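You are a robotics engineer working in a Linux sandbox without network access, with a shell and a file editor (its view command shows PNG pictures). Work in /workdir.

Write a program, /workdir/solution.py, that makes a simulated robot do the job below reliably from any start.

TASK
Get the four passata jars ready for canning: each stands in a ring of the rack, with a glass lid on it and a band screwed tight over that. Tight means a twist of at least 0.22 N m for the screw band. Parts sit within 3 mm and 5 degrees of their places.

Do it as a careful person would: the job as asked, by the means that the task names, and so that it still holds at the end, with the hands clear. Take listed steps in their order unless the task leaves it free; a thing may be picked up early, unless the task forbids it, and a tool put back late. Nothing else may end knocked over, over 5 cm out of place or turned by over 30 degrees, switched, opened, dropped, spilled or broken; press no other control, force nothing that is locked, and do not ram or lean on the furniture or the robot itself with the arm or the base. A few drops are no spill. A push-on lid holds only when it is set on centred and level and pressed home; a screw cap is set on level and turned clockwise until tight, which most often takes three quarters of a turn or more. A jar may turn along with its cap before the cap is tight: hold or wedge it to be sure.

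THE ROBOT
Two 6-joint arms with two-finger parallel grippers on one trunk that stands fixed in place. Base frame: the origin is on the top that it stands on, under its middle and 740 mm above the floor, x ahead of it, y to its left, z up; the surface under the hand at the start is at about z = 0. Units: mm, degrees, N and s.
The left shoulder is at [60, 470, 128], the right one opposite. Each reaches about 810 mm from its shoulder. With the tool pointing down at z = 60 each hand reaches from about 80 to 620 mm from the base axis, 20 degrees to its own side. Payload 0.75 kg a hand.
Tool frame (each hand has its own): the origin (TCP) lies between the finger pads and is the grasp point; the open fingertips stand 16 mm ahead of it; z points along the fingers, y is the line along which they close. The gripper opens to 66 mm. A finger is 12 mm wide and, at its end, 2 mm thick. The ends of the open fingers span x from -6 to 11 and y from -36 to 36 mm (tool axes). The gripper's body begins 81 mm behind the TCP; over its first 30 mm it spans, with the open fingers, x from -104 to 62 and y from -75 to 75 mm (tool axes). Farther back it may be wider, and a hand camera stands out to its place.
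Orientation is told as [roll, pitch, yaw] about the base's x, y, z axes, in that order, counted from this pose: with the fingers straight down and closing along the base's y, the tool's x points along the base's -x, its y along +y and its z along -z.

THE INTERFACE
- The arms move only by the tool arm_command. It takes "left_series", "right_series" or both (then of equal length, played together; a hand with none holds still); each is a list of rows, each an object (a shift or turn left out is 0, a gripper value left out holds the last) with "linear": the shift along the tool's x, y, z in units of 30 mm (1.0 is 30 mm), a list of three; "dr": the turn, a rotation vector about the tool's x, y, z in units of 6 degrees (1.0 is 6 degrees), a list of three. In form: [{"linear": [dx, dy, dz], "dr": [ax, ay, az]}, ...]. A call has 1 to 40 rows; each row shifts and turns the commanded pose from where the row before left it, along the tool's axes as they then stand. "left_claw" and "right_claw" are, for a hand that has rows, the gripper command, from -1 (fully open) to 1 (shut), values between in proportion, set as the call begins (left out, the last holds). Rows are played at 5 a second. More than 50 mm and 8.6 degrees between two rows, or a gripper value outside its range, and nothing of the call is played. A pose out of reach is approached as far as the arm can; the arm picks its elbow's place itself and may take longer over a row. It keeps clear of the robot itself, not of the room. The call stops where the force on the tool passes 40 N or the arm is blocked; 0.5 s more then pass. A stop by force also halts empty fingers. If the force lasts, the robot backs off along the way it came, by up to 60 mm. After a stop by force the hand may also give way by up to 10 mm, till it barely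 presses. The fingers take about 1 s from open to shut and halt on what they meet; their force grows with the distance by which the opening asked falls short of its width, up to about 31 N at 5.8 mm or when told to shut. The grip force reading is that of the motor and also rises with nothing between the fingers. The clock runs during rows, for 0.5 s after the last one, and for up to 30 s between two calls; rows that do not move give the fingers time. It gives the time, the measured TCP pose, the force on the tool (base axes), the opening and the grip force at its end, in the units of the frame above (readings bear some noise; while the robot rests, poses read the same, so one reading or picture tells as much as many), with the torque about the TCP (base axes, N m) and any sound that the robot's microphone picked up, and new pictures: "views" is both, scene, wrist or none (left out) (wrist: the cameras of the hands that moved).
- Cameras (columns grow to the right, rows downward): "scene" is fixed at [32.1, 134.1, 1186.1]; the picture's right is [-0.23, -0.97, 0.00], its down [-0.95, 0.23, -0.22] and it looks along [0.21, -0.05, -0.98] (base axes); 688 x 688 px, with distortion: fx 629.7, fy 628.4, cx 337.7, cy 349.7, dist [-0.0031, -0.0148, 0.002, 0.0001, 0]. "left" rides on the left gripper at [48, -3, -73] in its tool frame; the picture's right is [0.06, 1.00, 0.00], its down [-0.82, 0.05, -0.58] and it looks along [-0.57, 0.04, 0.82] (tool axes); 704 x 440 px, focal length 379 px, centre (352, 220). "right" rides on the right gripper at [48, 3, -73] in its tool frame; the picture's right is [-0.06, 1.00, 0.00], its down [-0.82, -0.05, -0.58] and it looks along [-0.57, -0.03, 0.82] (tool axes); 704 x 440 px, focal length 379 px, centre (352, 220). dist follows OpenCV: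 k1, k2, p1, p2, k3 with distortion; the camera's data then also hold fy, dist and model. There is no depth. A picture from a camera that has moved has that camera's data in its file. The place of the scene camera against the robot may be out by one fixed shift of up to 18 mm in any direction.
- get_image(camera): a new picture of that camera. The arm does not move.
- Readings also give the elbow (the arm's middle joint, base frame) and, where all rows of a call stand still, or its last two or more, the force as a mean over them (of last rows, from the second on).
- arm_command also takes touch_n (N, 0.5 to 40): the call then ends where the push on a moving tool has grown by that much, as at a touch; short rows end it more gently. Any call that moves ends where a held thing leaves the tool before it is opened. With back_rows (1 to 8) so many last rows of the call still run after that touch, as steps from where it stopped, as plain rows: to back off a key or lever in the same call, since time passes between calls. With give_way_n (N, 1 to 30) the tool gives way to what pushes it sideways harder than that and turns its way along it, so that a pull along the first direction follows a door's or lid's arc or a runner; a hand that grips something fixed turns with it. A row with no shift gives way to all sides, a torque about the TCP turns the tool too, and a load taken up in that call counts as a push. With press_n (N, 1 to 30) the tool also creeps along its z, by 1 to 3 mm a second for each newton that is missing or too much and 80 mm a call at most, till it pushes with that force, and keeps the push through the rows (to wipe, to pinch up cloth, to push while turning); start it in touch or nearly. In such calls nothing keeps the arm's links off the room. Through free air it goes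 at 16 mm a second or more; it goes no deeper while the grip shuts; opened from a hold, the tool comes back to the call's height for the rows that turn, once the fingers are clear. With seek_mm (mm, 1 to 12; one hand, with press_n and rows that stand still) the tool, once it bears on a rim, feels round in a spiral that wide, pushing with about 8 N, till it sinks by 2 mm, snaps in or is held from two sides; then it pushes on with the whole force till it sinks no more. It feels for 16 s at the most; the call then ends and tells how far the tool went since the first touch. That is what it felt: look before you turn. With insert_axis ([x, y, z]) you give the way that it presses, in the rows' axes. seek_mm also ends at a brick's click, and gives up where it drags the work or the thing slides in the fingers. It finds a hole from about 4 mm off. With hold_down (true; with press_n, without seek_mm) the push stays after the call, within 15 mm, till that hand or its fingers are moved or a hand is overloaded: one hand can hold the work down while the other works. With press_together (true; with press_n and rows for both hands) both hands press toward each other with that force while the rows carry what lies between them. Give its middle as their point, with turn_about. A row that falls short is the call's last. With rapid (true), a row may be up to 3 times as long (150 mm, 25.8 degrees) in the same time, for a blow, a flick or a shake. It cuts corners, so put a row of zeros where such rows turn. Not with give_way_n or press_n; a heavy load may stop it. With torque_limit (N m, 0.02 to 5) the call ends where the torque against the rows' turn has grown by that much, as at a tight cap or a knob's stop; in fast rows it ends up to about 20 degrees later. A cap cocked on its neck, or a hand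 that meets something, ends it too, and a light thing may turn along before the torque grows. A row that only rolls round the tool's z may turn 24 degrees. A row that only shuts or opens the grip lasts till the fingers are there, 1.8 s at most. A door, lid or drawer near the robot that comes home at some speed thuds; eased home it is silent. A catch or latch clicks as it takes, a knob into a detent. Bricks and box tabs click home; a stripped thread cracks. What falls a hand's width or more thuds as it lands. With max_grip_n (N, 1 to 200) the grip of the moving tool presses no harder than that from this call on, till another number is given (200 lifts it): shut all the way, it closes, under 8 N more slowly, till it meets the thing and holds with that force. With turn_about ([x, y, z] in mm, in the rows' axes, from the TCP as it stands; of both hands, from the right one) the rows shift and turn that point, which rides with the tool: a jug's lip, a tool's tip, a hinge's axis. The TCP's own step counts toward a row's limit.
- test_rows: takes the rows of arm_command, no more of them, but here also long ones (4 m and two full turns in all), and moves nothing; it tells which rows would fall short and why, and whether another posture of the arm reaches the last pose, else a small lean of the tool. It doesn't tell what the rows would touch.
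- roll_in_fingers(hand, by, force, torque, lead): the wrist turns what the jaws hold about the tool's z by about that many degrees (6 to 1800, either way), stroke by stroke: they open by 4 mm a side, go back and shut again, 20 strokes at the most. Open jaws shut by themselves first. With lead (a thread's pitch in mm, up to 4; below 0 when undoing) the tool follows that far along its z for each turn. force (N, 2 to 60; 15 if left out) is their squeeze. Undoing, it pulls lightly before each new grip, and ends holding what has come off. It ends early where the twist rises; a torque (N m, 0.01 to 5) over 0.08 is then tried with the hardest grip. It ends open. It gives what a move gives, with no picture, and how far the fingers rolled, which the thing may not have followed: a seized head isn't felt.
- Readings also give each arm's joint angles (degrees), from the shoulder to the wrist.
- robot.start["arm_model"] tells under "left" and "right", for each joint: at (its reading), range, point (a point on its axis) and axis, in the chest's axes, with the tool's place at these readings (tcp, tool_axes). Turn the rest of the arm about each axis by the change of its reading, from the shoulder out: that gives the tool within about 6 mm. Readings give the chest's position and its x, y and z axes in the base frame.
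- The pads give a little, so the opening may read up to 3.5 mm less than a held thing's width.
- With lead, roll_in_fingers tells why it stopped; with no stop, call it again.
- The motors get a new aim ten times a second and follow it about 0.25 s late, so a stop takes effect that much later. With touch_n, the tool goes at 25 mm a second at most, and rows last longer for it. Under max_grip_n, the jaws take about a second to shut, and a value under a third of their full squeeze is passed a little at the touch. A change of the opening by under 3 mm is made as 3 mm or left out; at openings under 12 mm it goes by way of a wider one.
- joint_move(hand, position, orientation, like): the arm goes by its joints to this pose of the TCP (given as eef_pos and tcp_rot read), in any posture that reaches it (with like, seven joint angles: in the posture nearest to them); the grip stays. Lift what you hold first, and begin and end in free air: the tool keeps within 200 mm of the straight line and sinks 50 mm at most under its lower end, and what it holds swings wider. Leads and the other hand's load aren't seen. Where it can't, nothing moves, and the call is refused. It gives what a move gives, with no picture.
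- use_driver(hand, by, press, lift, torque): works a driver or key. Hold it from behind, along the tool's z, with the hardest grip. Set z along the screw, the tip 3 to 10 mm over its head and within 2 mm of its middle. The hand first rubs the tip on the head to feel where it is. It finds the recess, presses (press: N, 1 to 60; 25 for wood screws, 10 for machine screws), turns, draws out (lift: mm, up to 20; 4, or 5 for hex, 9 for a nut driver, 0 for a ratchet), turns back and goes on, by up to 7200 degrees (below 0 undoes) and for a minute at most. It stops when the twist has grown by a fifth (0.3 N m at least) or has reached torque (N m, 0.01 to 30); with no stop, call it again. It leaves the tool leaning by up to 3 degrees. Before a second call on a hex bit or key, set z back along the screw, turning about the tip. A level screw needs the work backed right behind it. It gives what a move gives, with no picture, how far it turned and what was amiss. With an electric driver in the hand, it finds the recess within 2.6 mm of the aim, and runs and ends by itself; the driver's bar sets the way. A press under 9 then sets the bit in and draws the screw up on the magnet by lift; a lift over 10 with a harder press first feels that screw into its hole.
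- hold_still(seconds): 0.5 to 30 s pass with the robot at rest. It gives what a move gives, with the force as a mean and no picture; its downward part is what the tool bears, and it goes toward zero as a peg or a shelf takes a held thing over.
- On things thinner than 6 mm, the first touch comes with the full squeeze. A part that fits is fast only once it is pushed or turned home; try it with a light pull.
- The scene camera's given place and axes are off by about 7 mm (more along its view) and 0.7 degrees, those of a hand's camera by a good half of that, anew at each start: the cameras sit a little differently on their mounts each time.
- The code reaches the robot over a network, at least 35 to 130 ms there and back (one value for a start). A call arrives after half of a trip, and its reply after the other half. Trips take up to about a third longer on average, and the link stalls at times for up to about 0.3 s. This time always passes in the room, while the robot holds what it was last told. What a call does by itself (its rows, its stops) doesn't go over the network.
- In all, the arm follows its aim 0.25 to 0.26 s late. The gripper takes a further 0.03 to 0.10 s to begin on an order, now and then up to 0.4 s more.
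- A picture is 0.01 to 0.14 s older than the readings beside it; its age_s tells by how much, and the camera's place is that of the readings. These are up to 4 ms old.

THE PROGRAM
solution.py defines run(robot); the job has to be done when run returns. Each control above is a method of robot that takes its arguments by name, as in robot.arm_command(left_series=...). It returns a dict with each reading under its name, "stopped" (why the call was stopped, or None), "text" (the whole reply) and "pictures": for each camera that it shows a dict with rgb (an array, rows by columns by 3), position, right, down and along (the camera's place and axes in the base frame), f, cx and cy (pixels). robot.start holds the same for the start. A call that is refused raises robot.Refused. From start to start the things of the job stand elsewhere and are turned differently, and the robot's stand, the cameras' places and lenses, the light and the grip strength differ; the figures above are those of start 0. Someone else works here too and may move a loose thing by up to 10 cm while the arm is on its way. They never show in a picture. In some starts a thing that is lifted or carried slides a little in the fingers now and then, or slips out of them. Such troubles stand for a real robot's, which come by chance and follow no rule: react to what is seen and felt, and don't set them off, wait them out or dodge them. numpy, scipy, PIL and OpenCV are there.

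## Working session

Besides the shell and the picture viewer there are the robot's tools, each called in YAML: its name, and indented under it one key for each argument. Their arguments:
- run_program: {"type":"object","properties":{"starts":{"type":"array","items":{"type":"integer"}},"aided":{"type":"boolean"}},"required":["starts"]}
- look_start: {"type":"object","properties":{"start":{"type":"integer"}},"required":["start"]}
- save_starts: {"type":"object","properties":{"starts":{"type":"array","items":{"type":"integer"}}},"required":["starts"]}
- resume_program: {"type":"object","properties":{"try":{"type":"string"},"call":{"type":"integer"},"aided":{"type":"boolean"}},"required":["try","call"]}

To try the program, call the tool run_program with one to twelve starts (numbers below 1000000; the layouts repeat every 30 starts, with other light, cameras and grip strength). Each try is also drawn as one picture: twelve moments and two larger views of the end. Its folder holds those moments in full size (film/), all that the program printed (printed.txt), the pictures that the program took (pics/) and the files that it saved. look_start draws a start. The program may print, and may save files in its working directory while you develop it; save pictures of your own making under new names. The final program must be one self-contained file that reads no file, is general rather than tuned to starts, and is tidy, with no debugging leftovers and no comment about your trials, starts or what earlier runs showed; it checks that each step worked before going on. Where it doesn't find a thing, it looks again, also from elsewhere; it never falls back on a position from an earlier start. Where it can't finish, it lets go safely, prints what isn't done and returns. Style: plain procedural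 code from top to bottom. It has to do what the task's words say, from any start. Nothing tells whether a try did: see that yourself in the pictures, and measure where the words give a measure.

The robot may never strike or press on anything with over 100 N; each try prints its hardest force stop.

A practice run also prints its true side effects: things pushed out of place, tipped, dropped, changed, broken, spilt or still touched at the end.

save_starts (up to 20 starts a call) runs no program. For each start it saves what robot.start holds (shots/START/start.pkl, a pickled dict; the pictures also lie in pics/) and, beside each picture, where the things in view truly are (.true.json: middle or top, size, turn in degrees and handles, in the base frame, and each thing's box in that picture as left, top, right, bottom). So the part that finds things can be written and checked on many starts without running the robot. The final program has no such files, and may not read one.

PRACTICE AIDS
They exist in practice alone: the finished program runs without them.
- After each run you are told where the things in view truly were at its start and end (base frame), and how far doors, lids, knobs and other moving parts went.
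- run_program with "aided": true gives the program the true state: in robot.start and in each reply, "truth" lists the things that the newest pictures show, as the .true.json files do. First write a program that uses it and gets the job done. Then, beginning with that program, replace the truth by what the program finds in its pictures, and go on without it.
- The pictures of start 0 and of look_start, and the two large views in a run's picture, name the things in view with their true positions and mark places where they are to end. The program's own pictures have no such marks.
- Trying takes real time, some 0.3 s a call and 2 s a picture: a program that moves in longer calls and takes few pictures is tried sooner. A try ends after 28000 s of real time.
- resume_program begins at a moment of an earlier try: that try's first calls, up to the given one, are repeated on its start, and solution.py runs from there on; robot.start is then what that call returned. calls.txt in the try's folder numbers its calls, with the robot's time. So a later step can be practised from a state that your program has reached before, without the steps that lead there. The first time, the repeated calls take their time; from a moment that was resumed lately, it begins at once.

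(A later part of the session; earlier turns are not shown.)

run_program:
  starts: [60,61,62,63,64,65,66,67,68,69,70,71]

```text
start 60: the program ran to its end; ended at 1845 s after 887 calls; force stops 0; side effects: none; picture: runs/030_start60/film.png
truly, at the start (base frame, mm): canning rack middle [361.0, 135.0, 31.0], turned 178.0 degrees; passata jar middle [86.0, 275.0, 48.0], turned 53.0 degrees; glass lid middle [170.0, 164.0, 8.0], turned 170.0 degrees; passata jar middle [267.0, 479.0, 48.0], turned 45.0 degrees; glass lid middle [240.0, -216.0, 8.0], turned -88.0 degrees; passata jar middle [332.0, 364.0, 48.0], turned -52.0 degrees; glass lid middle [509.0, -377.0, 8.0], turned 155.0 degrees; passata jar middle [364.0, 453.0, 48.0], turned -83.0 degrees; glass lid middle [161.0, -254.0, 8.0], turned 100.0 degrees; screw band middle [118.0, 75.0, 11.0], turned -16.0 degrees; screw band middle [391.0, -145.0, 11.0], turned -100.0 degrees; screw band middle [259.0, -95.0, 11.0], turned 44.0 degrees; screw band middle [325.0, -227.0, 11.0], turned -65.0 degrees; canner load leaflet middle [597.0, 88.0, 133.0], turned -92.0 degrees
truly, at the end (base frame, mm): canning rack middle [361.0, 135.0, 31.0], turned 178.0 degrees; passata jar middle [406.0, 87.0, 54.0], turned 155.0 degrees; glass lid middle [406.0, 88.0, 102.0], turned -116.0 degrees; passata jar middle [408.0, 178.0, 54.0], turned 83.0 degrees; glass lid middle [313.0, 91.0, 102.0], turned 59.0 degrees; passata jar middle [314.0, 90.0, 54.0], turned -13.0 degrees; glass lid middle [317.0, 182.0, 102.0], turned -45.0 degrees; passata jar middle [317.0, 182.0, 54.0], turned -66.0 degrees; glass lid middle [408.0, 178.0, 102.0], turned -130.0 degrees; screw band middle [406.0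, 87.0, 98.0], turned 165.0 degrees; screw band middle [408.0, 178.0, 98.0], turned -147.0 degrees; screw band middle [314.0, 90.0, 98.0], turned -42.0 degrees; screw band middle [317.0, 182.0, 98.0], turned -126.0 degrees; canner pot middle [595.0, 585.0, 80.0], turned -90.0 degrees
4 of 4 jars stand closed in the rack.

start 61: the program ran to its end; ended at 1857 s after 875 calls; force stops 0; side effects: none; picture: runs/030_start61/film.png
truly, at the start (base frame, mm): canning rack middle [332.0, 124.0, 31.0], turned -96.0 degrees; passata jar middle [203.0, 347.0, 48.0], turned -178.0 degrees; glass lid middle [144.0, 127.0, 8.0], turned -87.0 degrees; passata jar middle [312.0, 438.0, 48.0], turned 108.0 degrees; glass lid middle [256.0, -192.0, 8.0], turned 81.0 degrees; passata jar middle [430.0, 296.0, 48.0], turned -32.0 degrees; glass lid middle [423.0, -401.0, 8.0], turned -35.0 degrees; passata jar middle [359.0, 533.0, 48.0], turned 100.0 degrees; glass lid middle [477.0, -212.0, 8.0], turned -160.0 degrees; screw band middle [325.0, -71.0, 11.0], turned 152.0 degrees; screw band middle [375.0, -254.0, 11.0], turned 154.0 degrees; screw band middle [98.0, -273.0, 11.0], turned 35.0 degrees; screw band middle [147.0, -175.0, 11.0], turned 12.0 degrees; canner load leaflet middle [598.0, 98.0, 133.0], turned -86.0 degrees
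truly, at the end (base frame, mm): canning rack middle [332.0, 124.0, 31.0], turned -96.0 degrees; passata jar middle [373.0, 74.0, 54.0], turned -109.0 degrees; glass lid middle [373.0, 75.0, 102.0], turned 32.0 degrees; passata jar middle [384.0, 165.0, 54.0], turned 145.0 degrees; glass lid middle [281.0, 84.0, 102.0], turned -147.0 degrees; passata jar middle [281.0, 84.0, 54.0], turned 52.0 degrees; glass lid middle [292.0, 175.0, 102.0], turned 128.0 degrees; passata jar middle [292.0, 174.0, 54.0], turned 107.0 degrees; glass lid middle [384.0, 165.0, 102.0], turned 8.0 degrees; screw band middle [281.0, 84.0, 98.0], turned 101.0 degrees; screw band middle [292.0, 174.0, 98.0], turned 109.0 degrees; screw band middle [384.0, 165.0, 98.0], turned -55.0 degrees; screw band middle [373.0, 74.0, 98.0], turned -100.0 degrees; canner pot middle [595.0, 585.0, 80.0], turned -90.0 degrees
4 of 4 jars stand closed in the rack.

start 62: the program ran to its end; ended at 1826 s after 881 calls; force stops 0; side effects: none; picture: runs/030_start62/film.png
truly, at the start (base frame, mm): canning rack middle [353.0, -89.0, 31.0], turned -78.0 degrees; passata jar middle [331.0, 114.0, 48.0], turned -100.0 degrees; glass lid middle [274.0, -479.0, 8.0], turned -14.0 degrees; passata jar middle [212.0, 276.0, 48.0], turned 31.0 degrees; glass lid middle [514.0, -587.0, 8.0], turned 27.0 degrees; passata jar middle [315.0, 238.0, 48.0], turned -37.0 degrees; glass lid middle [448.0, -423.0, 8.0], turned -65.0 degrees; passata jar middle [111.0, 44.0, 48.0], turned -152.0 degrees; glass lid middle [171.0, -85.0, 8.0], turned 4.0 degrees; screw band middle [65.0, -120.0, 11.0], turned -63.0 degrees; screw band middle [349.0, -607.0, 11.0], turned 173.0 degrees;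 screw band middle [241.0, -303.0, 11.0], turned -78.0 degrees; screw band middle [346.0, -279.0, 11.0], turned 39.0 degrees; canner pot middle [595.0, 385.0, 80.0], turned -90.0 degrees
truly, at the end (base frame, mm): canning rack middle [353.0, -89.0, 31.0], turned -78.0 degrees; passata jar middle [408.0, -124.0, 54.0], turned -76.0 degrees; glass lid middle [408.0, -124.0, 102.0], turned 115.0 degrees; passata jar middle [299.0, -53.0, 54.0], turned 56.0 degrees; glass lid middle [318.0, -143.0, 102.0], turned 173.0 degrees; passata jar middle [319.0, -143.0, 54.0], turned -19.0 degrees; glass lid middle [300.0, -53.0, 102.0], turned 55.0 degrees; passata jar middle [389.0, -33.0, 54.0], turned -97.0 degrees; glass lid middle [389.0, -32.0, 102.0], turned 42.0 degrees; screw band middle [389.0, -33.0, 98.0], turned 145.0 degrees; screw band middle [319.0, -143.0, 98.0], turned 126.0 degrees; screw band middle [408.0, -124.0, 98.0], turned 179.0 degrees; screw band middle [299.0, -53.0, 98.0], turned -68.0 degrees; canner pot middle [595.0, 385.0, 80.0], turned -90.0 degrees
4 of 4 jars stand closed in the rack.

start 63: the program ran to its end; ended at 1825 s after 868 calls; force stops 0; side effects: none; picture: runs/030_start63/film.png
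truly, at the start (base frame, mm): canning rack middle [369.0, 139.0, 31.0], turned -92.0 degrees; passata jar middle [252.0, 522.0, 48.0], turned 126.0 degrees; glass lid middle [409.0, -96.0, 8.0], turned 137.0 degrees; passata jar middle [156.0, 221.0, 48.0], turned -156.0 degrees; glass lid middle [155.0, 97.0, 8.0], turned -151.0 degrees; passata jar middle [376.0, 386.0, 48.0], turned 38.0 degrees; glass lid middle [184.0, -290.0, 8.0], turned 167.0 degrees; passata jar middle [380.0, 568.0, 48.0], turned 147.0 degrees; glass lid middle [66.0, -96.0, 8.0], turned -145.0 degrees; screw band middle [326.0, -56.0, 11.0], turned 80.0 degrees; screw band middle [297.0, -195.0, 11.0], turned 30.0 degrees; screw band middle [227.0, -78.0, 11.0], turned 112.0 degrees; screw band middle [563.0, -246.0, 11.0], turned 19.0 degrees; canner load leaflet middle [593.0, 90.0, 133.0], turned -88.0 degrees
truly, at the end (base frame, mm): canning rack middle [369.0, 139.0, 31.0], turned -92.0 degrees; passata jar middle [323.0, 94.0, 54.0], turned 120.0 degrees; glass lid middle [322.0, 94.0, 102.0], turned -105.0 degrees; passata jar middle [414.0, 92.0, 54.0], turned -50.0 degrees; glass lid middle [415.0, 92.0, 102.0], turned -37.0 degrees; passata jar middle [418.0, 184.0, 54.0], turned 80.0 degrees; glass lid middle [326.0, 185.0, 102.0], turned -70.0 degrees; passata jar middle [325.0, 185.0, 54.0], turned 152.0 degrees; glass lid middle [419.0, 185.0, 102.0], turned -29.0 degrees; screw band middle [418.0, 184.0, 98.0], turned 20.0 degrees; screw band middle [323.0, 94.0, 98.0], turned -41.0 degrees; screw band middle [414.0, 92.0, 98.0], turned -35.0 degrees; screw band middle [325.0, 185.0, 98.0], turned -4.0 degrees; canner pot middle [595.0, 585.0, 80.0], turned -90.0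 degrees; oak stave middle [160.0, -870.0, 56.0], turned -90.0 degrees; oak stave middle [100.0, -870.0, 56.0], turned -90.0 degrees
4 of 4 jars stand closed in the rack.

start 64: the program ran to its end; ended at 1867 s after 907 calls; force stops 0; side effects: none; picture: runs/030_start64/film.png
truly, at the start (base frame, mm): canning rack middle [302.0, 39.0, 31.0], turned -88.0 degrees; passata jar middle [140.0, 165.0, 48.0], turned -96.0 degrees; glass lid middle [138.0, -328.0, 8.0], turned 132.0 degrees; passata jar middle [335.0, 334.0, 48.0], turned -24.0 degrees; glass lid middle [114.0, -143.0, 8.0], turned -160.0 degrees; passata jar middle [403.0, 219.0, 48.0], turned -144.0 degrees; glass lid middle [206.0, -228.0, 8.0], turned -97.0 degrees; passata jar middle [203.0, 329.0, 48.0], turned -12.0 degrees; glass lid middle [465.0, -312.0, 8.0], turned 35.0 degrees; screw band middle [245.0, -138.0, 11.0], turned -63.0 degrees; screw band middle [382.0, -166.0, 11.0], turned -4.0 degrees; screw band middle [323.0, -256.0, 11.0], turned 78.0 degrees; screw band middle [395.0, -409.0, 11.0], turned -116.0 degrees; canner load leaflet middle [608.0, 36.0, 133.0], turned -95.0 degrees
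truly, at the end (base frame, mm): canning rack middle [278.0, 96.0, 31.0], turned -88.0 degrees; passata jar middle [326.0, 52.0, 54.0], turned 4.0 degrees; glass lid middle [323.0, 144.0, 102.0], turned -115.0 degrees; passata jar middle [231.0, 139.0, 54.0], turned 23.0 degrees; glass lid middle [326.0, 52.0, 102.0], turned -52.0 degrees; passata jar middle [234.0, 48.0, 54.0], turned -97.0 degrees; glass lid middle [234.0, 48.0, 102.0], turned 17.0 degrees; passata jar middle [323.0, 143.0, 54.0], turned 48.0 degrees; glass lid middle [230.0, 139.0, 102.0], turned -169.0 degrees; screw band middle [326.0, 52.0, 98.0], turned -134.0 degrees; screw band middle [234.0, 48.0, 98.0], turned -64.0 degrees; screw band middle [323.0, 143.0, 98.0], turned 7.0 degrees; screw band middle [231.0, 139.0, 98.0], turned -122.0 degrees; canner pot middle [595.0, 485.0, 80.0], turned -90.0 degrees
  STOP t 320.2 call 138 ['play', 'follow', 'follow', 'move', 'travel', 'go_to'] stopped in row 4 (right hand): the held thing left the tool; the comma
Setback: the right arm was stopped: stopped in row 4 (right hand): the held thing left the tool; the commanded pose is now the measured one
   found again lid [110.6, -141.7, 16.0] False True t 347.5 
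4 of 4 jars stand closed in the rack.

start 65: the program ran to its end; ended at 1954 s after 912 calls; force stops 0; side effects: none; picture: runs/030_start65/film.png
truly, at the start (base frame, mm): canning rack middle [320.0, -65.0, 31.0], turned -90.0 degrees; passata jar middle [171.0, 120.0, 48.0], turned 94.0 degrees; glass lid middle [530.0, -365.0, 8.0], turned -91.0 degrees; passata jar middle [203.0, 323.0, 48.0], turned -59.0 degrees; glass lid middle [379.0, -259.0, 8.0], turned 150.0 degrees; passata jar middle [334.0, 112.0, 48.0], turned 20.0 degrees; glass lid middle [21.0, -166.0, 8.0], turned 160.0 degrees; passata jar middle [399.0, 217.0, 48.0], turned -180.0 degrees; glass lid middle [204.0, -360.0, 8.0], turned -37.0 degrees; screw band middle [154.0, -217.0, 11.0], turned 41.0 degrees; screw band middle [287.0, -353.0, 11.0], turned 171.0 degrees; screw band middle [287.0, -561.0, 11.0], turned 157.0 degrees; screw band middle [400.0, -416.0, 11.0], turned -12.0 degrees; canner load leaflet middle [542.0, -46.0, 133.0], turned -88.0 degrees
truly, at the end (base frame, mm): canning rack middle [320.0, -65.0, 31.0], turned -90.0 degrees; passata jar middle [366.0, -20.0, 54.0], turned 139.0 degrees; glass lid middle [275.0, -110.0, 102.0], turned 72.0 degrees; passata jar middle [275.0, -111.0, 54.0], turned -54.0 degrees; glass lid middle [274.0, -19.0, 102.0], turned 112.0 degrees; passata jar middle [274.0, -19.0, 54.0], turned 39.0 degrees; glass lid middle [366.0, -19.0, 102.0], turned -147.0 degrees; passata jar middle [367.0, -110.0, 54.0], turned -140.0 degrees; glass lid middle [367.0, -110.0, 102.0], turned 50.0 degrees; screw band middle [366.0, -20.0, 98.0], turned -95.0 degrees; screw band middle [274.0, -19.0, 98.0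], turned 79.0 degrees; screw band middle [275.0, -111.0, 98.0], turned 106.0 degrees; screw band middle [367.0, -110.0, 98.0], turned -100.0 degrees; canner pot middle [595.0, 385.0, 80.0], turned -90.0 degrees
  STOP t 252.5 call 110 ['play', 'follow', 'follow', 'move', 'lift', 'g'] stopped in row 6 (left hand): the held thing left the tool; the commanded po
Setback: the left arm was stopped: stopped in row 6 (left hand): the held thing left the tool; the commanded pose is now the measured one
   found again jar [163.4, 122.5, 95.0] False True t 288.5 
  STOP t 1504.7 call 704 ['play', 'follow', 'follow', 'move', 'lift', 'g'] stopped in row 7 (left hand): the held thing left the tool; the commanded p
Setback: the left arm was stopped: stopped in row 7 (left hand): the held thing left the tool; the commanded pose is now the measured one
   found again jar [200.6, 316.1, 95.0] False True t 1545.2 
4 of 4 jars stand closed in the rack.

start 66: the program ran to its end; ended at 1977 s after 925 calls; force stops 0; side effects: none; picture: runs/030_start66/film.png
truly, at the start (base frame, mm): canning rack middle [355.0, 12.0, 31.0], turned -79.0 degrees; passata jar middle [197.0, 187.0, 48.0], turned 88.0 degrees; glass lid middle [452.0, -265.0, 8.0], turned 60.0 degrees; passata jar middle [333.0, 348.0, 48.0], turned -16.0 degrees; glass lid middle [185.0, -73.0, 8.0], turned 178.0 degrees; passata jar middle [399.0, 243.0, 48.0], turned 5.0 degrees; glass lid middle [458.0, -450.0, 8.0], turned -138.0 degrees; passata jar middle [227.0, 323.0, 48.0], turned 13.0 degrees; glass lid middle [276.0, -519.0, 8.0], turned 25.0 degrees; screw band middle [271.0, -193.0, 11.0], turned -104.0 degrees; screw band middle [230.0, -352.0, 11.0], turned 58.0 degrees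; screw band middle [117.0, -157.0, 11.0], turned -84.0 degrees; screw band middle [342.0, -355.0, 11.0], turned 132.0 degrees; canner load leaflet middle [600.0, 22.0, 133.0], turned -93.0 degrees
truly, at the end (base frame, mm): canning rack middle [355.0, 12.0, 31.0], turned -79.0 degrees; passata jar middle [409.0, -25.0, 54.0], turned 124.0 degrees; glass lid middle [392.0, 64.0, 102.0], turned -115.0 degrees; passata jar middle [301.0, 48.0, 54.0], turned 42.0 degrees; glass lid middle [409.0, -24.0, 102.0], turned -128.0 degrees; passata jar middle [318.0, -41.0, 54.0], turned 6.0 degrees; glass lid middle [301.0, 48.0, 102.0], turned 46.0 degrees; passata jar middle [392.0, 65.0, 54.0], turned 83.0 degrees; glass lid middle [318.0, -42.0, 102.0], turned 161.0 degrees; screw band middle [392.0, 65.0, 98.0], turned -170.0 degrees; screw band middle [318.0, -41.0, 98.0], turned -36.0 degrees; screw band middle [409.0, -25.0, 98.0], turned 125.0 degrees; screw band middle [301.0, 48.0, 98.0], turned 114.0 degrees; canner pot middle [595.0, 435.0, 80.0], turned -90.0 degrees
  STOP t 258.2 call 115 ['play', 'follow', 'follow', 'move', 'lift', 'g'] stopped in row 6 (left hand): the held thing left the tool; the commanded po
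Setback: the left arm was stopped: stopped in row 6 (left hand): the held thing left the tool; the commanded pose is now the measured one
   found again jar [193.6, 191.1, 95.0] False True t 290.7 
  STOP t 1040.7 call 480 ['play', 'follow', 'follow', 'move', 'travel', 'go_to'] stopped in row 5 (left hand): the held thing left the tool; the comma
Setback: the left arm was stopped: stopped in row 5 (left hand): the held thing left the tool; the commanded pose is now the measured one
   found again band [200.9, 122.7, 28.0] lying True t 1072.6 
   found standing [174.0, 40.0, 103.2] 
4 of 4 jars stand closed in the rack.

start 67: the program ran to its end; ended at 1985 s after 919 calls; force stops 0; side effects: none; picture: runs/030_start67/film.png
truly, at the start (base frame, mm): canning rack middle [295.0, 73.0, 31.0], turned -97.0 degrees; passata jar middle [96.0, 288.0, 48.0], turned -153.0 degrees; glass lid middle [386.0, -281.0, 8.0], turned 92.0 degrees; passata jar middle [192.0, 244.0, 48.0], turned 160.0 degrees; glass lid middle [280.0, -317.0, 8.0], turned -1.0 degrees; passata jar middle [228.0, 434.0, 48.0], turned 168.0 degrees; glass lid middle [347.0, -374.0, 8.0], turned -94.0 degrees; passata jar middle [291.0, 277.0, 48.0], turned -172.0 degrees; glass lid middle [112.0, -39.0, 8.0], turned -87.0 degrees; screw band middle [336.0, -184.0, 11.0], turned -167.0 degrees; screw band middle [267.0, -436.0, 11.0], turned 55.0 degrees; screw band middle [124.0, -186.0, 11.0], turned 54.0 degrees; screw band middle [373.0, -100.0, 11.0], turned 179.0 degrees; canner load leaflet middle [596.0, -31.0, 133.0], turned -93.0 degrees
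truly, at the end (base frame, mm): canning rack middle [295.0, 73.0, 31.0], turned -97.0 degrees; passata jar middle [244.0, 33.0, 54.0], turned -58.0 degrees; glass lid middle [347.0, 112.0, 102.0], turned -108.0 degrees; passata jar middle [335.0, 21.0, 54.0], turned -135.0 degrees; glass lid middle [244.0, 33.0, 102.0], turned 168.0 degrees; passata jar middle [255.0, 123.0, 54.0], turned 178.0 degrees; glass lid middle [256.0, 123.0, 102.0], turned 43.0 degrees; passata jar middle [347.0, 112.0, 54.0], turned -92.0 degrees; glass lid middle [335.0, 21.0, 102.0], turned -26.0 degrees; screw band middle [347.0, 112.0, 98.0], turned 144.0 degrees; screw band middle [255.0, 123.0, 98.0], turned 16.0 degrees; screw band middle [244.0, 33.0, 98.0], turned -35.0 degrees; screw band middle [335.0, 21.0, 98.0], turned 112.0 degrees; canner pot middle [595.0, 485.0, 80.0], turned -90.0 degrees
Setback: a band is not where it was
   found again band [97.0, -257.0, 21.0] False True t 379.8 
  STOP t 1357.1 call 623 ['play', 'follow', 'follow', 'move', 'lift', 'g'] stopped in row 10 (right hand): the held thing left the tool; the commanded
Setback: the right arm was stopped: stopped in row 10 (right hand): the held thing left the tool; the commanded pose is now the measured one
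   found again band [140.3, -35.1, 103.0] False True t 1394.8 
4 of 4 jars stand closed in the rack.

start 68: the program ran to its end; ended at 2169 s after 1027 calls; force stops 0; side effects: none; picture: runs/030_start68/film.png
truly, at the start (base frame, mm): canning rack middle [332.0, 29.0, 31.0], turned -83.0 degrees; passata jar middle [431.0, 280.0, 48.0], turned -120.0 degrees; glass lid middle [262.0, -407.0, 8.0], turned -36.0 degrees; passata jar middle [210.0, 339.0, 48.0], turned 76.0 degrees; glass lid middle [155.0, 105.0, 8.0], turned 21.0 degrees; passata jar middle [329.0, 231.0, 48.0], turned -69.0 degrees; glass lid middle [453.0, -165.0, 8.0], turned -171.0 degrees; passata jar middle [312.0, 489.0, 48.0], turned -151.0 degrees; glass lid middle [289.0, -134.0, 8.0], turned 71.0 degrees; screw band middle [284.0, -319.0, 11.0], turned 65.0 degrees; screw band middle [207.0, -231.0, 11.0], turned 37.0 degrees; screw band middle [556.0, -178.0, 11.0], turned -138.0 degrees; canner load leaflet middle [604.0, 133.0, 133.0], turned -92.0 degrees
truly, at the end (base frame, mm): canning rack middle [332.0, 29.0, 31.0], turned -83.0 degrees; passata jar middle [372.0, 81.0, 54.0], turned -80.0 degrees; glass lid middle [281.0, 69.0, 102.0], turned 138.0 degrees; passata jar middle [292.0, -21.0, 54.0], turned 97.0 degrees; glass lid middle [293.0, -21.0, 102.0], turned 56.0 degrees; passata jar middle [383.0, -12.0, 54.0], turned -6.0 degrees; glass lid middle [372.0, 80.0, 102.0], turned -11.0 degrees; passata jar middle [282.0, 69.0, 54.0], turned -116.0 degrees; glass lid middle [383.0, -12.0, 102.0], turned -172.0 degrees; screw band middle [292.0, -21.0, 98.0], turned -39.0 degrees; screw band middle [282.0, 69.0, 98.0], turned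 24.0 degrees; screw band middle [383.0, -12.0, 98.0], turned -47.0 degrees; screw band middle [372.0, 81.0, 98.0], turned -98.0 degrees; canner pot middle [595.0, 535.0, 80.0], turned -90.0 degrees
Setback: a lid is not where it was
   found again lid [217.0, 175.0, 16.0] False True t 332.2 
  STOP t 931.5 call 425 ['play', 'follow', 'follow', 'move', 'lift', 'g'] stopped in row 8 (right hand): the held thing left the tool; the commanded p
Setback: the right arm was stopped: stopped in row 8 (right hand): the held thing left the tool; the commanded pose is now the measured one
   found again band [156.8, -15.9, 103.0] False True t 970.9 
Setback: a band does not go on its jar
   found again lid [159.3, -4.9, 104.0] False True t 1823.4 
4 of 4 jars stand closed in the rack.

start 69: the program ran to its end; ended at 1911 s after 895 calls; force stops 0; side effects: none; picture: runs/030_start69/film.png
truly, at the start (base frame, mm): canning rack middle [208.0, -76.0, 31.0], turned 80.0 degrees; passata jar middle [141.0, 136.0, 48.0], turned 118.0 degrees; glass lid middle [403.0, -98.0, 8.0], turned 36.0 degrees; passata jar middle [267.0, 242.0, 48.0], turned 146.0 degrees; glass lid middle [347.0, -499.0, 8.0], turned -170.0 degrees; passata jar middle [298.0, 114.0, 48.0], turned -111.0 degrees; glass lid middle [175.0, -254.0, 8.0], turned -87.0 degrees; passata jar middle [431.0, 132.0, 48.0], turned -118.0 degrees; glass lid middle [523.0, -452.0, 8.0], turned 76.0 degrees; screw band middle [420.0, -298.0, 11.0], turned -159.0 degrees; screw band middle [172.0, -569.0, 11.0], turned -167.0 degrees; screw band middle [269.0, -350.0, 11.0], turned -6.0 degrees; screw band middle [90.0, -337.0, 11.0], turned -43.0 degrees; canner load leaflet middle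 [610.0, -137.0, 133.0], turned -92.0 degrees
truly, at the end (base frame, mm): canning rack middle [208.0, -76.0, 31.0], turned 80.0 degrees; passata jar middle [262.0, -37.0, 54.0], turned 174.0 degrees; glass lid middle [261.0, -37.0, 102.0], turned 146.0 degrees; passata jar middle [246.0, -128.0, 54.0], turned 170.0 degrees; glass lid middle [246.0, -128.0, 102.0], turned -27.0 degrees; passata jar middle [172.0, -23.0, 54.0], turned -36.0 degrees; glass lid middle [171.0, -23.0, 102.0], turned 32.0 degrees; passata jar middle [156.0, -112.0, 54.0], turned -128.0 degrees; glass lid middle [156.0, -113.0, 102.0], turned -178.0 degrees; screw band middle [246.0, -128.0, 98.0], turned 97.0 degrees; screw band middle [156.0, -112.0, 98.0], turned 38.0 degrees; screw band middle [172.0, -23.0, 98.0], turned -58.0 degrees; screw band middle [262.0, -37.0, 98.0], turned -29.0 degrees; canner pot middle [595.0, 385.0, 80.0], turned -90.0 degrees
4 of 4 jars stand closed in the rack.

start 70: the program ran to its end; ended at 1945 s after 909 calls; force stops 0; side effects: none; picture: runs/030_start70/film.png
truly, at the start (base frame, mm): canning rack middle [345.0, 39.0, 31.0], turned -92.0 degrees; passata jar middle [98.0, 149.0, 48.0], turned -61.0 degrees; glass lid middle [162.0, -111.0, 8.0], turned -9.0 degrees; passata jar middle [403.0, 216.0, 48.0], turned -103.0 degrees; glass lid middle [173.0, -268.0, 8.0], turned -106.0 degrees; passata jar middle [250.0, 346.0, 48.0], turned 25.0 degrees; glass lid middle [449.0, -148.0, 8.0], turned 152.0 degrees; passata jar middle [374.0, 308.0, 48.0], turned -48.0 degrees; glass lid middle [351.0, -292.0, 8.0], turned 131.0 degrees; screw band middle [453.0, -239.0, 11.0], turned 6.0 degrees; screw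 band middle [345.0, -455.0, 11.0], turned 67.0 degrees; screw band middle [279.0, -146.0, 11.0], turned 162.0 degrees; screw band middle [156.0, -355.0, 11.0], turned 176.0 degrees; canner load leaflet middle [616.0, 50.0, 133.0], turned -93.0 degrees
truly, at the end (base frame, mm): canning rack middle [345.0, 40.0, 31.0], turned -92.0 degrees; passata jar middle [389.0, -8.0, 54.0], turned -18.0 degrees; glass lid middle [388.0, -8.0, 102.0], turned 33.0 degrees; passata jar middle [298.0, -5.0, 54.0], turned -19.0 degrees; glass lid middle [298.0, -5.0, 102.0], turned 16.0 degrees; passata jar middle [392.0, 84.0, 54.0], turned 78.0 degrees; glass lid middle [392.0, 84.0, 102.0], turned 165.0 degrees; passata jar middle [300.0, 87.0, 54.0], turned 8.0 degrees; glass lid middle [301.0, 87.0, 102.0], turned -75.0 degrees; screw band middle [392.0, 84.0, 98.0], turned -6.0 degrees; screw band middle [300.0, 87.0, 98.0], turned 58.0 degrees; screw band middle [389.0, -8.0, 98.0], turned 37.0 degrees; screw band middle [298.0, -5.0, 98.0], turned 109.0 degrees; canner pot middle [595.0, 485.0, 80.0], turned -90.0 degrees
Setback: a jar is not where it was
   found again jar [340.0, 217.0, 95.0] False True t 694.5 
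4 of 4 jars stand closed in the rack.

start 71: the program ran to its end; ended at 1971 s after 921 calls; force stops 0; side effects: none; picture: runs/030_start71/film.png
truly, at the start (base frame, mm): canning rack middle [335.0, 141.0, 31.0], turned -83.0 degrees; passata jar middle [297.0, 361.0, 48.0], turned 149.0 degrees; glass lid middle [304.0, -97.0, 8.0], turned 46.0 degrees; passata jar middle [88.0, 112.0, 48.0], turned 48.0 degrees; glass lid middle [266.0, -18.0, 8.0], turned -8.0 degrees; passata jar middle [97.0, 248.0, 48.0], turned -107.0 degrees; glass lid middle [429.0, -59.0, 8.0], turned -137.0 degrees; passata jar middle [227.0, 467.0, 48.0], turned 40.0 degrees; glass lid middle [291.0, -182.0, 8.0], turned 159.0 degrees; screw band middle [489.0, -315.0, 11.0], turned 18.0 degrees; screw band middle [125.0, -160.0, 11.0], turned -14.0 degrees; screw band middle [435.0, -182.0, 11.0], turned 134.0 degrees; screw band middle [316.0, -346.0, 11.0], turned 27.0 degrees; canner load leaflet middle [586.0, 176.0, 133.0], turned -93.0 degrees
truly, at the end (base frame, mm): canning rack middle [335.0, 141.0, 31.0], turned -83.0 degrees; passata jar middle [375.0, 192.0, 54.0], turned -157.0 degrees; glass lid middle [295.0, 89.0, 102.0], turned 170.0 degrees; passata jar middle [386.0, 101.0, 54.0], turned 156.0 degrees; glass lid middle [385.0, 101.0, 102.0], turned 119.0 degrees; passata jar middle [296.0, 90.0, 54.0], turned 1.0 degrees; glass lid middle [284.0, 181.0, 102.0], turned -131.0 degrees; passata jar middle [285.0, 181.0, 54.0], turned 76.0 degrees; glass lid middle [376.0, 192.0, 102.0], turned -71.0 degrees; screw band middle [285.0, 181.0, 98.0], turned 4.0 degrees; screw band middle [386.0, 101.0, 98.0], turned -99.0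 degrees; screw band middle [296.0, 90.0, 98.0], turned 88.0 degrees; screw band middle [375.0, 192.0, 98.0], turned -2.0 degrees; canner pot middle [595.0, 585.0, 80.0], turned -90.0 degrees
  STOP t 287.5 call 119 ['play', 'follow', 'follow', 'move', 'travel', 'go_to'] stopped in row 8 (left hand): the held thing left the tool; the comman
Setback: the left arm was stopped: stopped in row 8 (left hand): the held thing left the tool; the commanded pose is now the measured one
   found again jar [92.0, 106.3, 95.0] False True t 319.8 
4 of 4 jars stand closed in the rack.
```

```bash
cd /workdir; cat dev/final.py | head -40; grep -n -B45 -A22 "does not go on" runs/030_start68/detail.txt | cut -c1-170; grep -c "hold unsure" runs/030*/detail.txt
```

```text
import sys; sys.path.insert(0,'/workdir/dev')
from lib import *
for f in sorted(glob.glob('/workdir/runs/%s*/log.pkl'%sys.argv[1])):
    L=pickle.load(open(f,'rb')); T=[d['truth'] for d in L if d.get('truth')]
    if not T: continue
    rack=[t for tr in T for t in tr if 'rack' in t['name']][-1]; c=np.array(rack['centre'][:2]); out=[]
    for ring in RING_PLACES:
        p=c+(about_z(rack['yaw']*DEG)@ring)[:2]
        J=[t for tr in T[-6:] for t in tr if 'jar' in t['name'] and length(np.array(t['centre'][:2])-p)<15]
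        out.append((about_z(-rack['yaw']*DEG)[:2,:2]@(np.array(J[-1]['centre'][:2])-p)).round(1).tolist() if J else None)
    print(f.split('/')[-2],out)
28-   take r band lean -0 gap 51.6
29-   lower 374 band over 0.2 lean 0.5 off [-0.5, 0.8] Fz 4.0
30-t 809.4 call 380 banded [159.1, -7.0, 109.1]
31-t 920.6 call 419 screwed [158.2, -12.4, 102.8]
32-  STOP t 931.5 call 425 ['play', 'follow', 'follow', 'move', 'lift', 'g'] stopped in row 8 (right hand): the held thing left the tool; the commanded pose is now the me
33-Setback: the right arm was stopped: stopped in row 8 (right hand): the held thing left the tool; the commanded pose is now the measured one
34-   found again band [156.8, -15.9, 103.0] False True t 970.9 
35-   twist True [(0.29, -0.23), (0.29, -0.26), (0.26, -0.21), (0.43, -0.37), (0.45, -0.41)] 8 51.6
36-   lower 482 band over -0.2 lean 1.0 off [2.4, -0.4] Fz 0.4
37-t 1063.2 call 486 tight [160.2, -14.4, 103.0]
38-   take r band lean -0 gap 52.1
39-   lower 517 band over -0.1 lean 1.0 off [-0.6, 0.3] Fz 0.4
40-t 1136.5 call 523 racked [287.9, -20.9, 108.8]
41-   take l jar lean 0 gap 45.7
42-   lower 543 jar over 0.1 lean 0.4 off [-3.0, 0.3] Fz 0.9
43-t 1186.2 call 547 placed [160.9, -7.8, 95.0]
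44-   take r lid lean 0 gap 44.5
45-   lower 568 lid over 0.7 lean 0.2 off [0.2, 0.1] Fz 3.5
46-t 1236.5 call 574 lidded [160.6, -8.9, 104.1]
47-   take r band lean -0 gap 53.2
48-   measure 582 lid lidded [160.4, -8.7, 104.0] ([-0.1, -0.1], 0.8)
49-   lower 594 band over 0.3 lean 0.3 off [0.1, -0.4] Fz 3.3
50-t 1285.3 call 600 banded [160.3, -8.9, 109.2]
51-t 1401.5 call 642 screwed [157.8, -7.2, 103.1]
52-   twist True [(0.06, -0.03), (0.11, -0.09), (0.32, -0.31), (0.51, -0.44)] 4 51.5
53-   lower 678 band over 0.1 lean 1.2 off [1.3, 0.4] Fz 0.3
54-t 1482.7 call 682 tight [158.5, -7.0, 103.0]
55-   take l band lean 0 gap 53.3
56-   lower 709 band over -0.3 lean 0.5 off [-0.4, -0.2] Fz -1.4
57-t 1543.4 call 715 racked [366.9, 81.0, 109.6]
58-   take l jar lean -0 gap 46.2
59-   lower 735 jar over 0.4 lean 0.2 off [-0.9, -0.3] Fz 0.5
60-t 1591.9 call 739 placed [159.9, -6.0, 95.0]
61-   take r lid lean -0 gap 44.0
62-   lower 759 lid over 1.8 lean 0.6 off [-0.9, 0.7] Fz 3.5
63-t 1640.6 call 765 lidded [158.8, -4.6, 104.0]
64-   take r band lean 0 gap 52.7
65-   hold 785 band [-3.3, -0.2, 0.2] -12.4
66-   lower 785 band over 0.5 lean 11.9 off [-4.4, -0.8] Fz 3.4
67-   lower 798 band over 7.1 lean 0.3 off [-4.1, 0.7] Fz 5.6
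68-   lower 811 band over 6.6 lean 0.7 off [-4.1, -0.7] Fz 7.0
69-   hold 824 band [-2.1, -0.5, 0.4] -7.5
70-   lower 824 band over 2.2 lean 7.0 off [-4.8, -0.9] Fz 4.8
71-   hold 837 band [-0.5, 0.2, -0.5] -3.1
72-   lower 837 band over 7.7 lean 1.5 off [-6.0, -1.1] Fz 6.4
73:Setback: a band does not go on its jar
74-   hold 846 band [2.1, 0.1, 6.3] -3.5
75-   lower 853 band over 0.4 lean 0.8 off [-2.6, 1.4] Fz 4.5
76-   found again lid [159.3, -4.9, 104.0] False True t 1823.4 
77-   take r band lean 0 gap 51.6
78-   measure 872 lid lidded [158.2, -2.5, 103.8] ([0.1, 0.4], 0.82)
79-   hold 882 band [-0.8, 0.2, -0.2] -4.2
80-   lower 882 band over 5.4 lean 3.3 off [-2.7, -0.0] Fz 7.3
81-   lower 895 band over 0.2 lean 0.2 off [-1.4, -0.0] Fz 6.2
82-t 1892.6 call 901 banded [159.9, -4.6, 109.0]
83-t 2006.9 call 942 screwed [155.7, -10.2, 102.9]
84-   twist True [(0.04, -0.04), (0.11, -0.11), (0.32, -0.31), (0.43, -0.36), (0.47, -0.44)] 7 51.7
85-   lower 985 band over -0.3 lean 1.1 off [1.8, -0.2] Fz -1.0
86-t 2097.7 call 989 tight [157.5, -9.3, 103.0]
87-   take l band lean -0 gap 53.0
88-   lower 1017 band over -0.3 lean 0.5 off [-1.4, 0.8] Fz 4.1
89-t 2158.1 call 1023 racked [277.2, 68.9, 109.2]
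90-4 of 4 jars stand closed in the rack.
runs/030_start60/detail.txt:0
runs/030_start61/detail.txt:0
runs/030_start62/detail.txt:0
runs/030_start63/detail.txt:0
runs/030_start64/detail.txt:0
runs/030_start65/detail.txt:0
runs/030_start66/detail.txt:0
runs/030_start67/detail.txt:0
runs/030_start68/detail.txt:0
runs/030_start69/detail.txt:0
runs/030_start70/detail.txt:0
runs/030_start71/detail.txt:0
```

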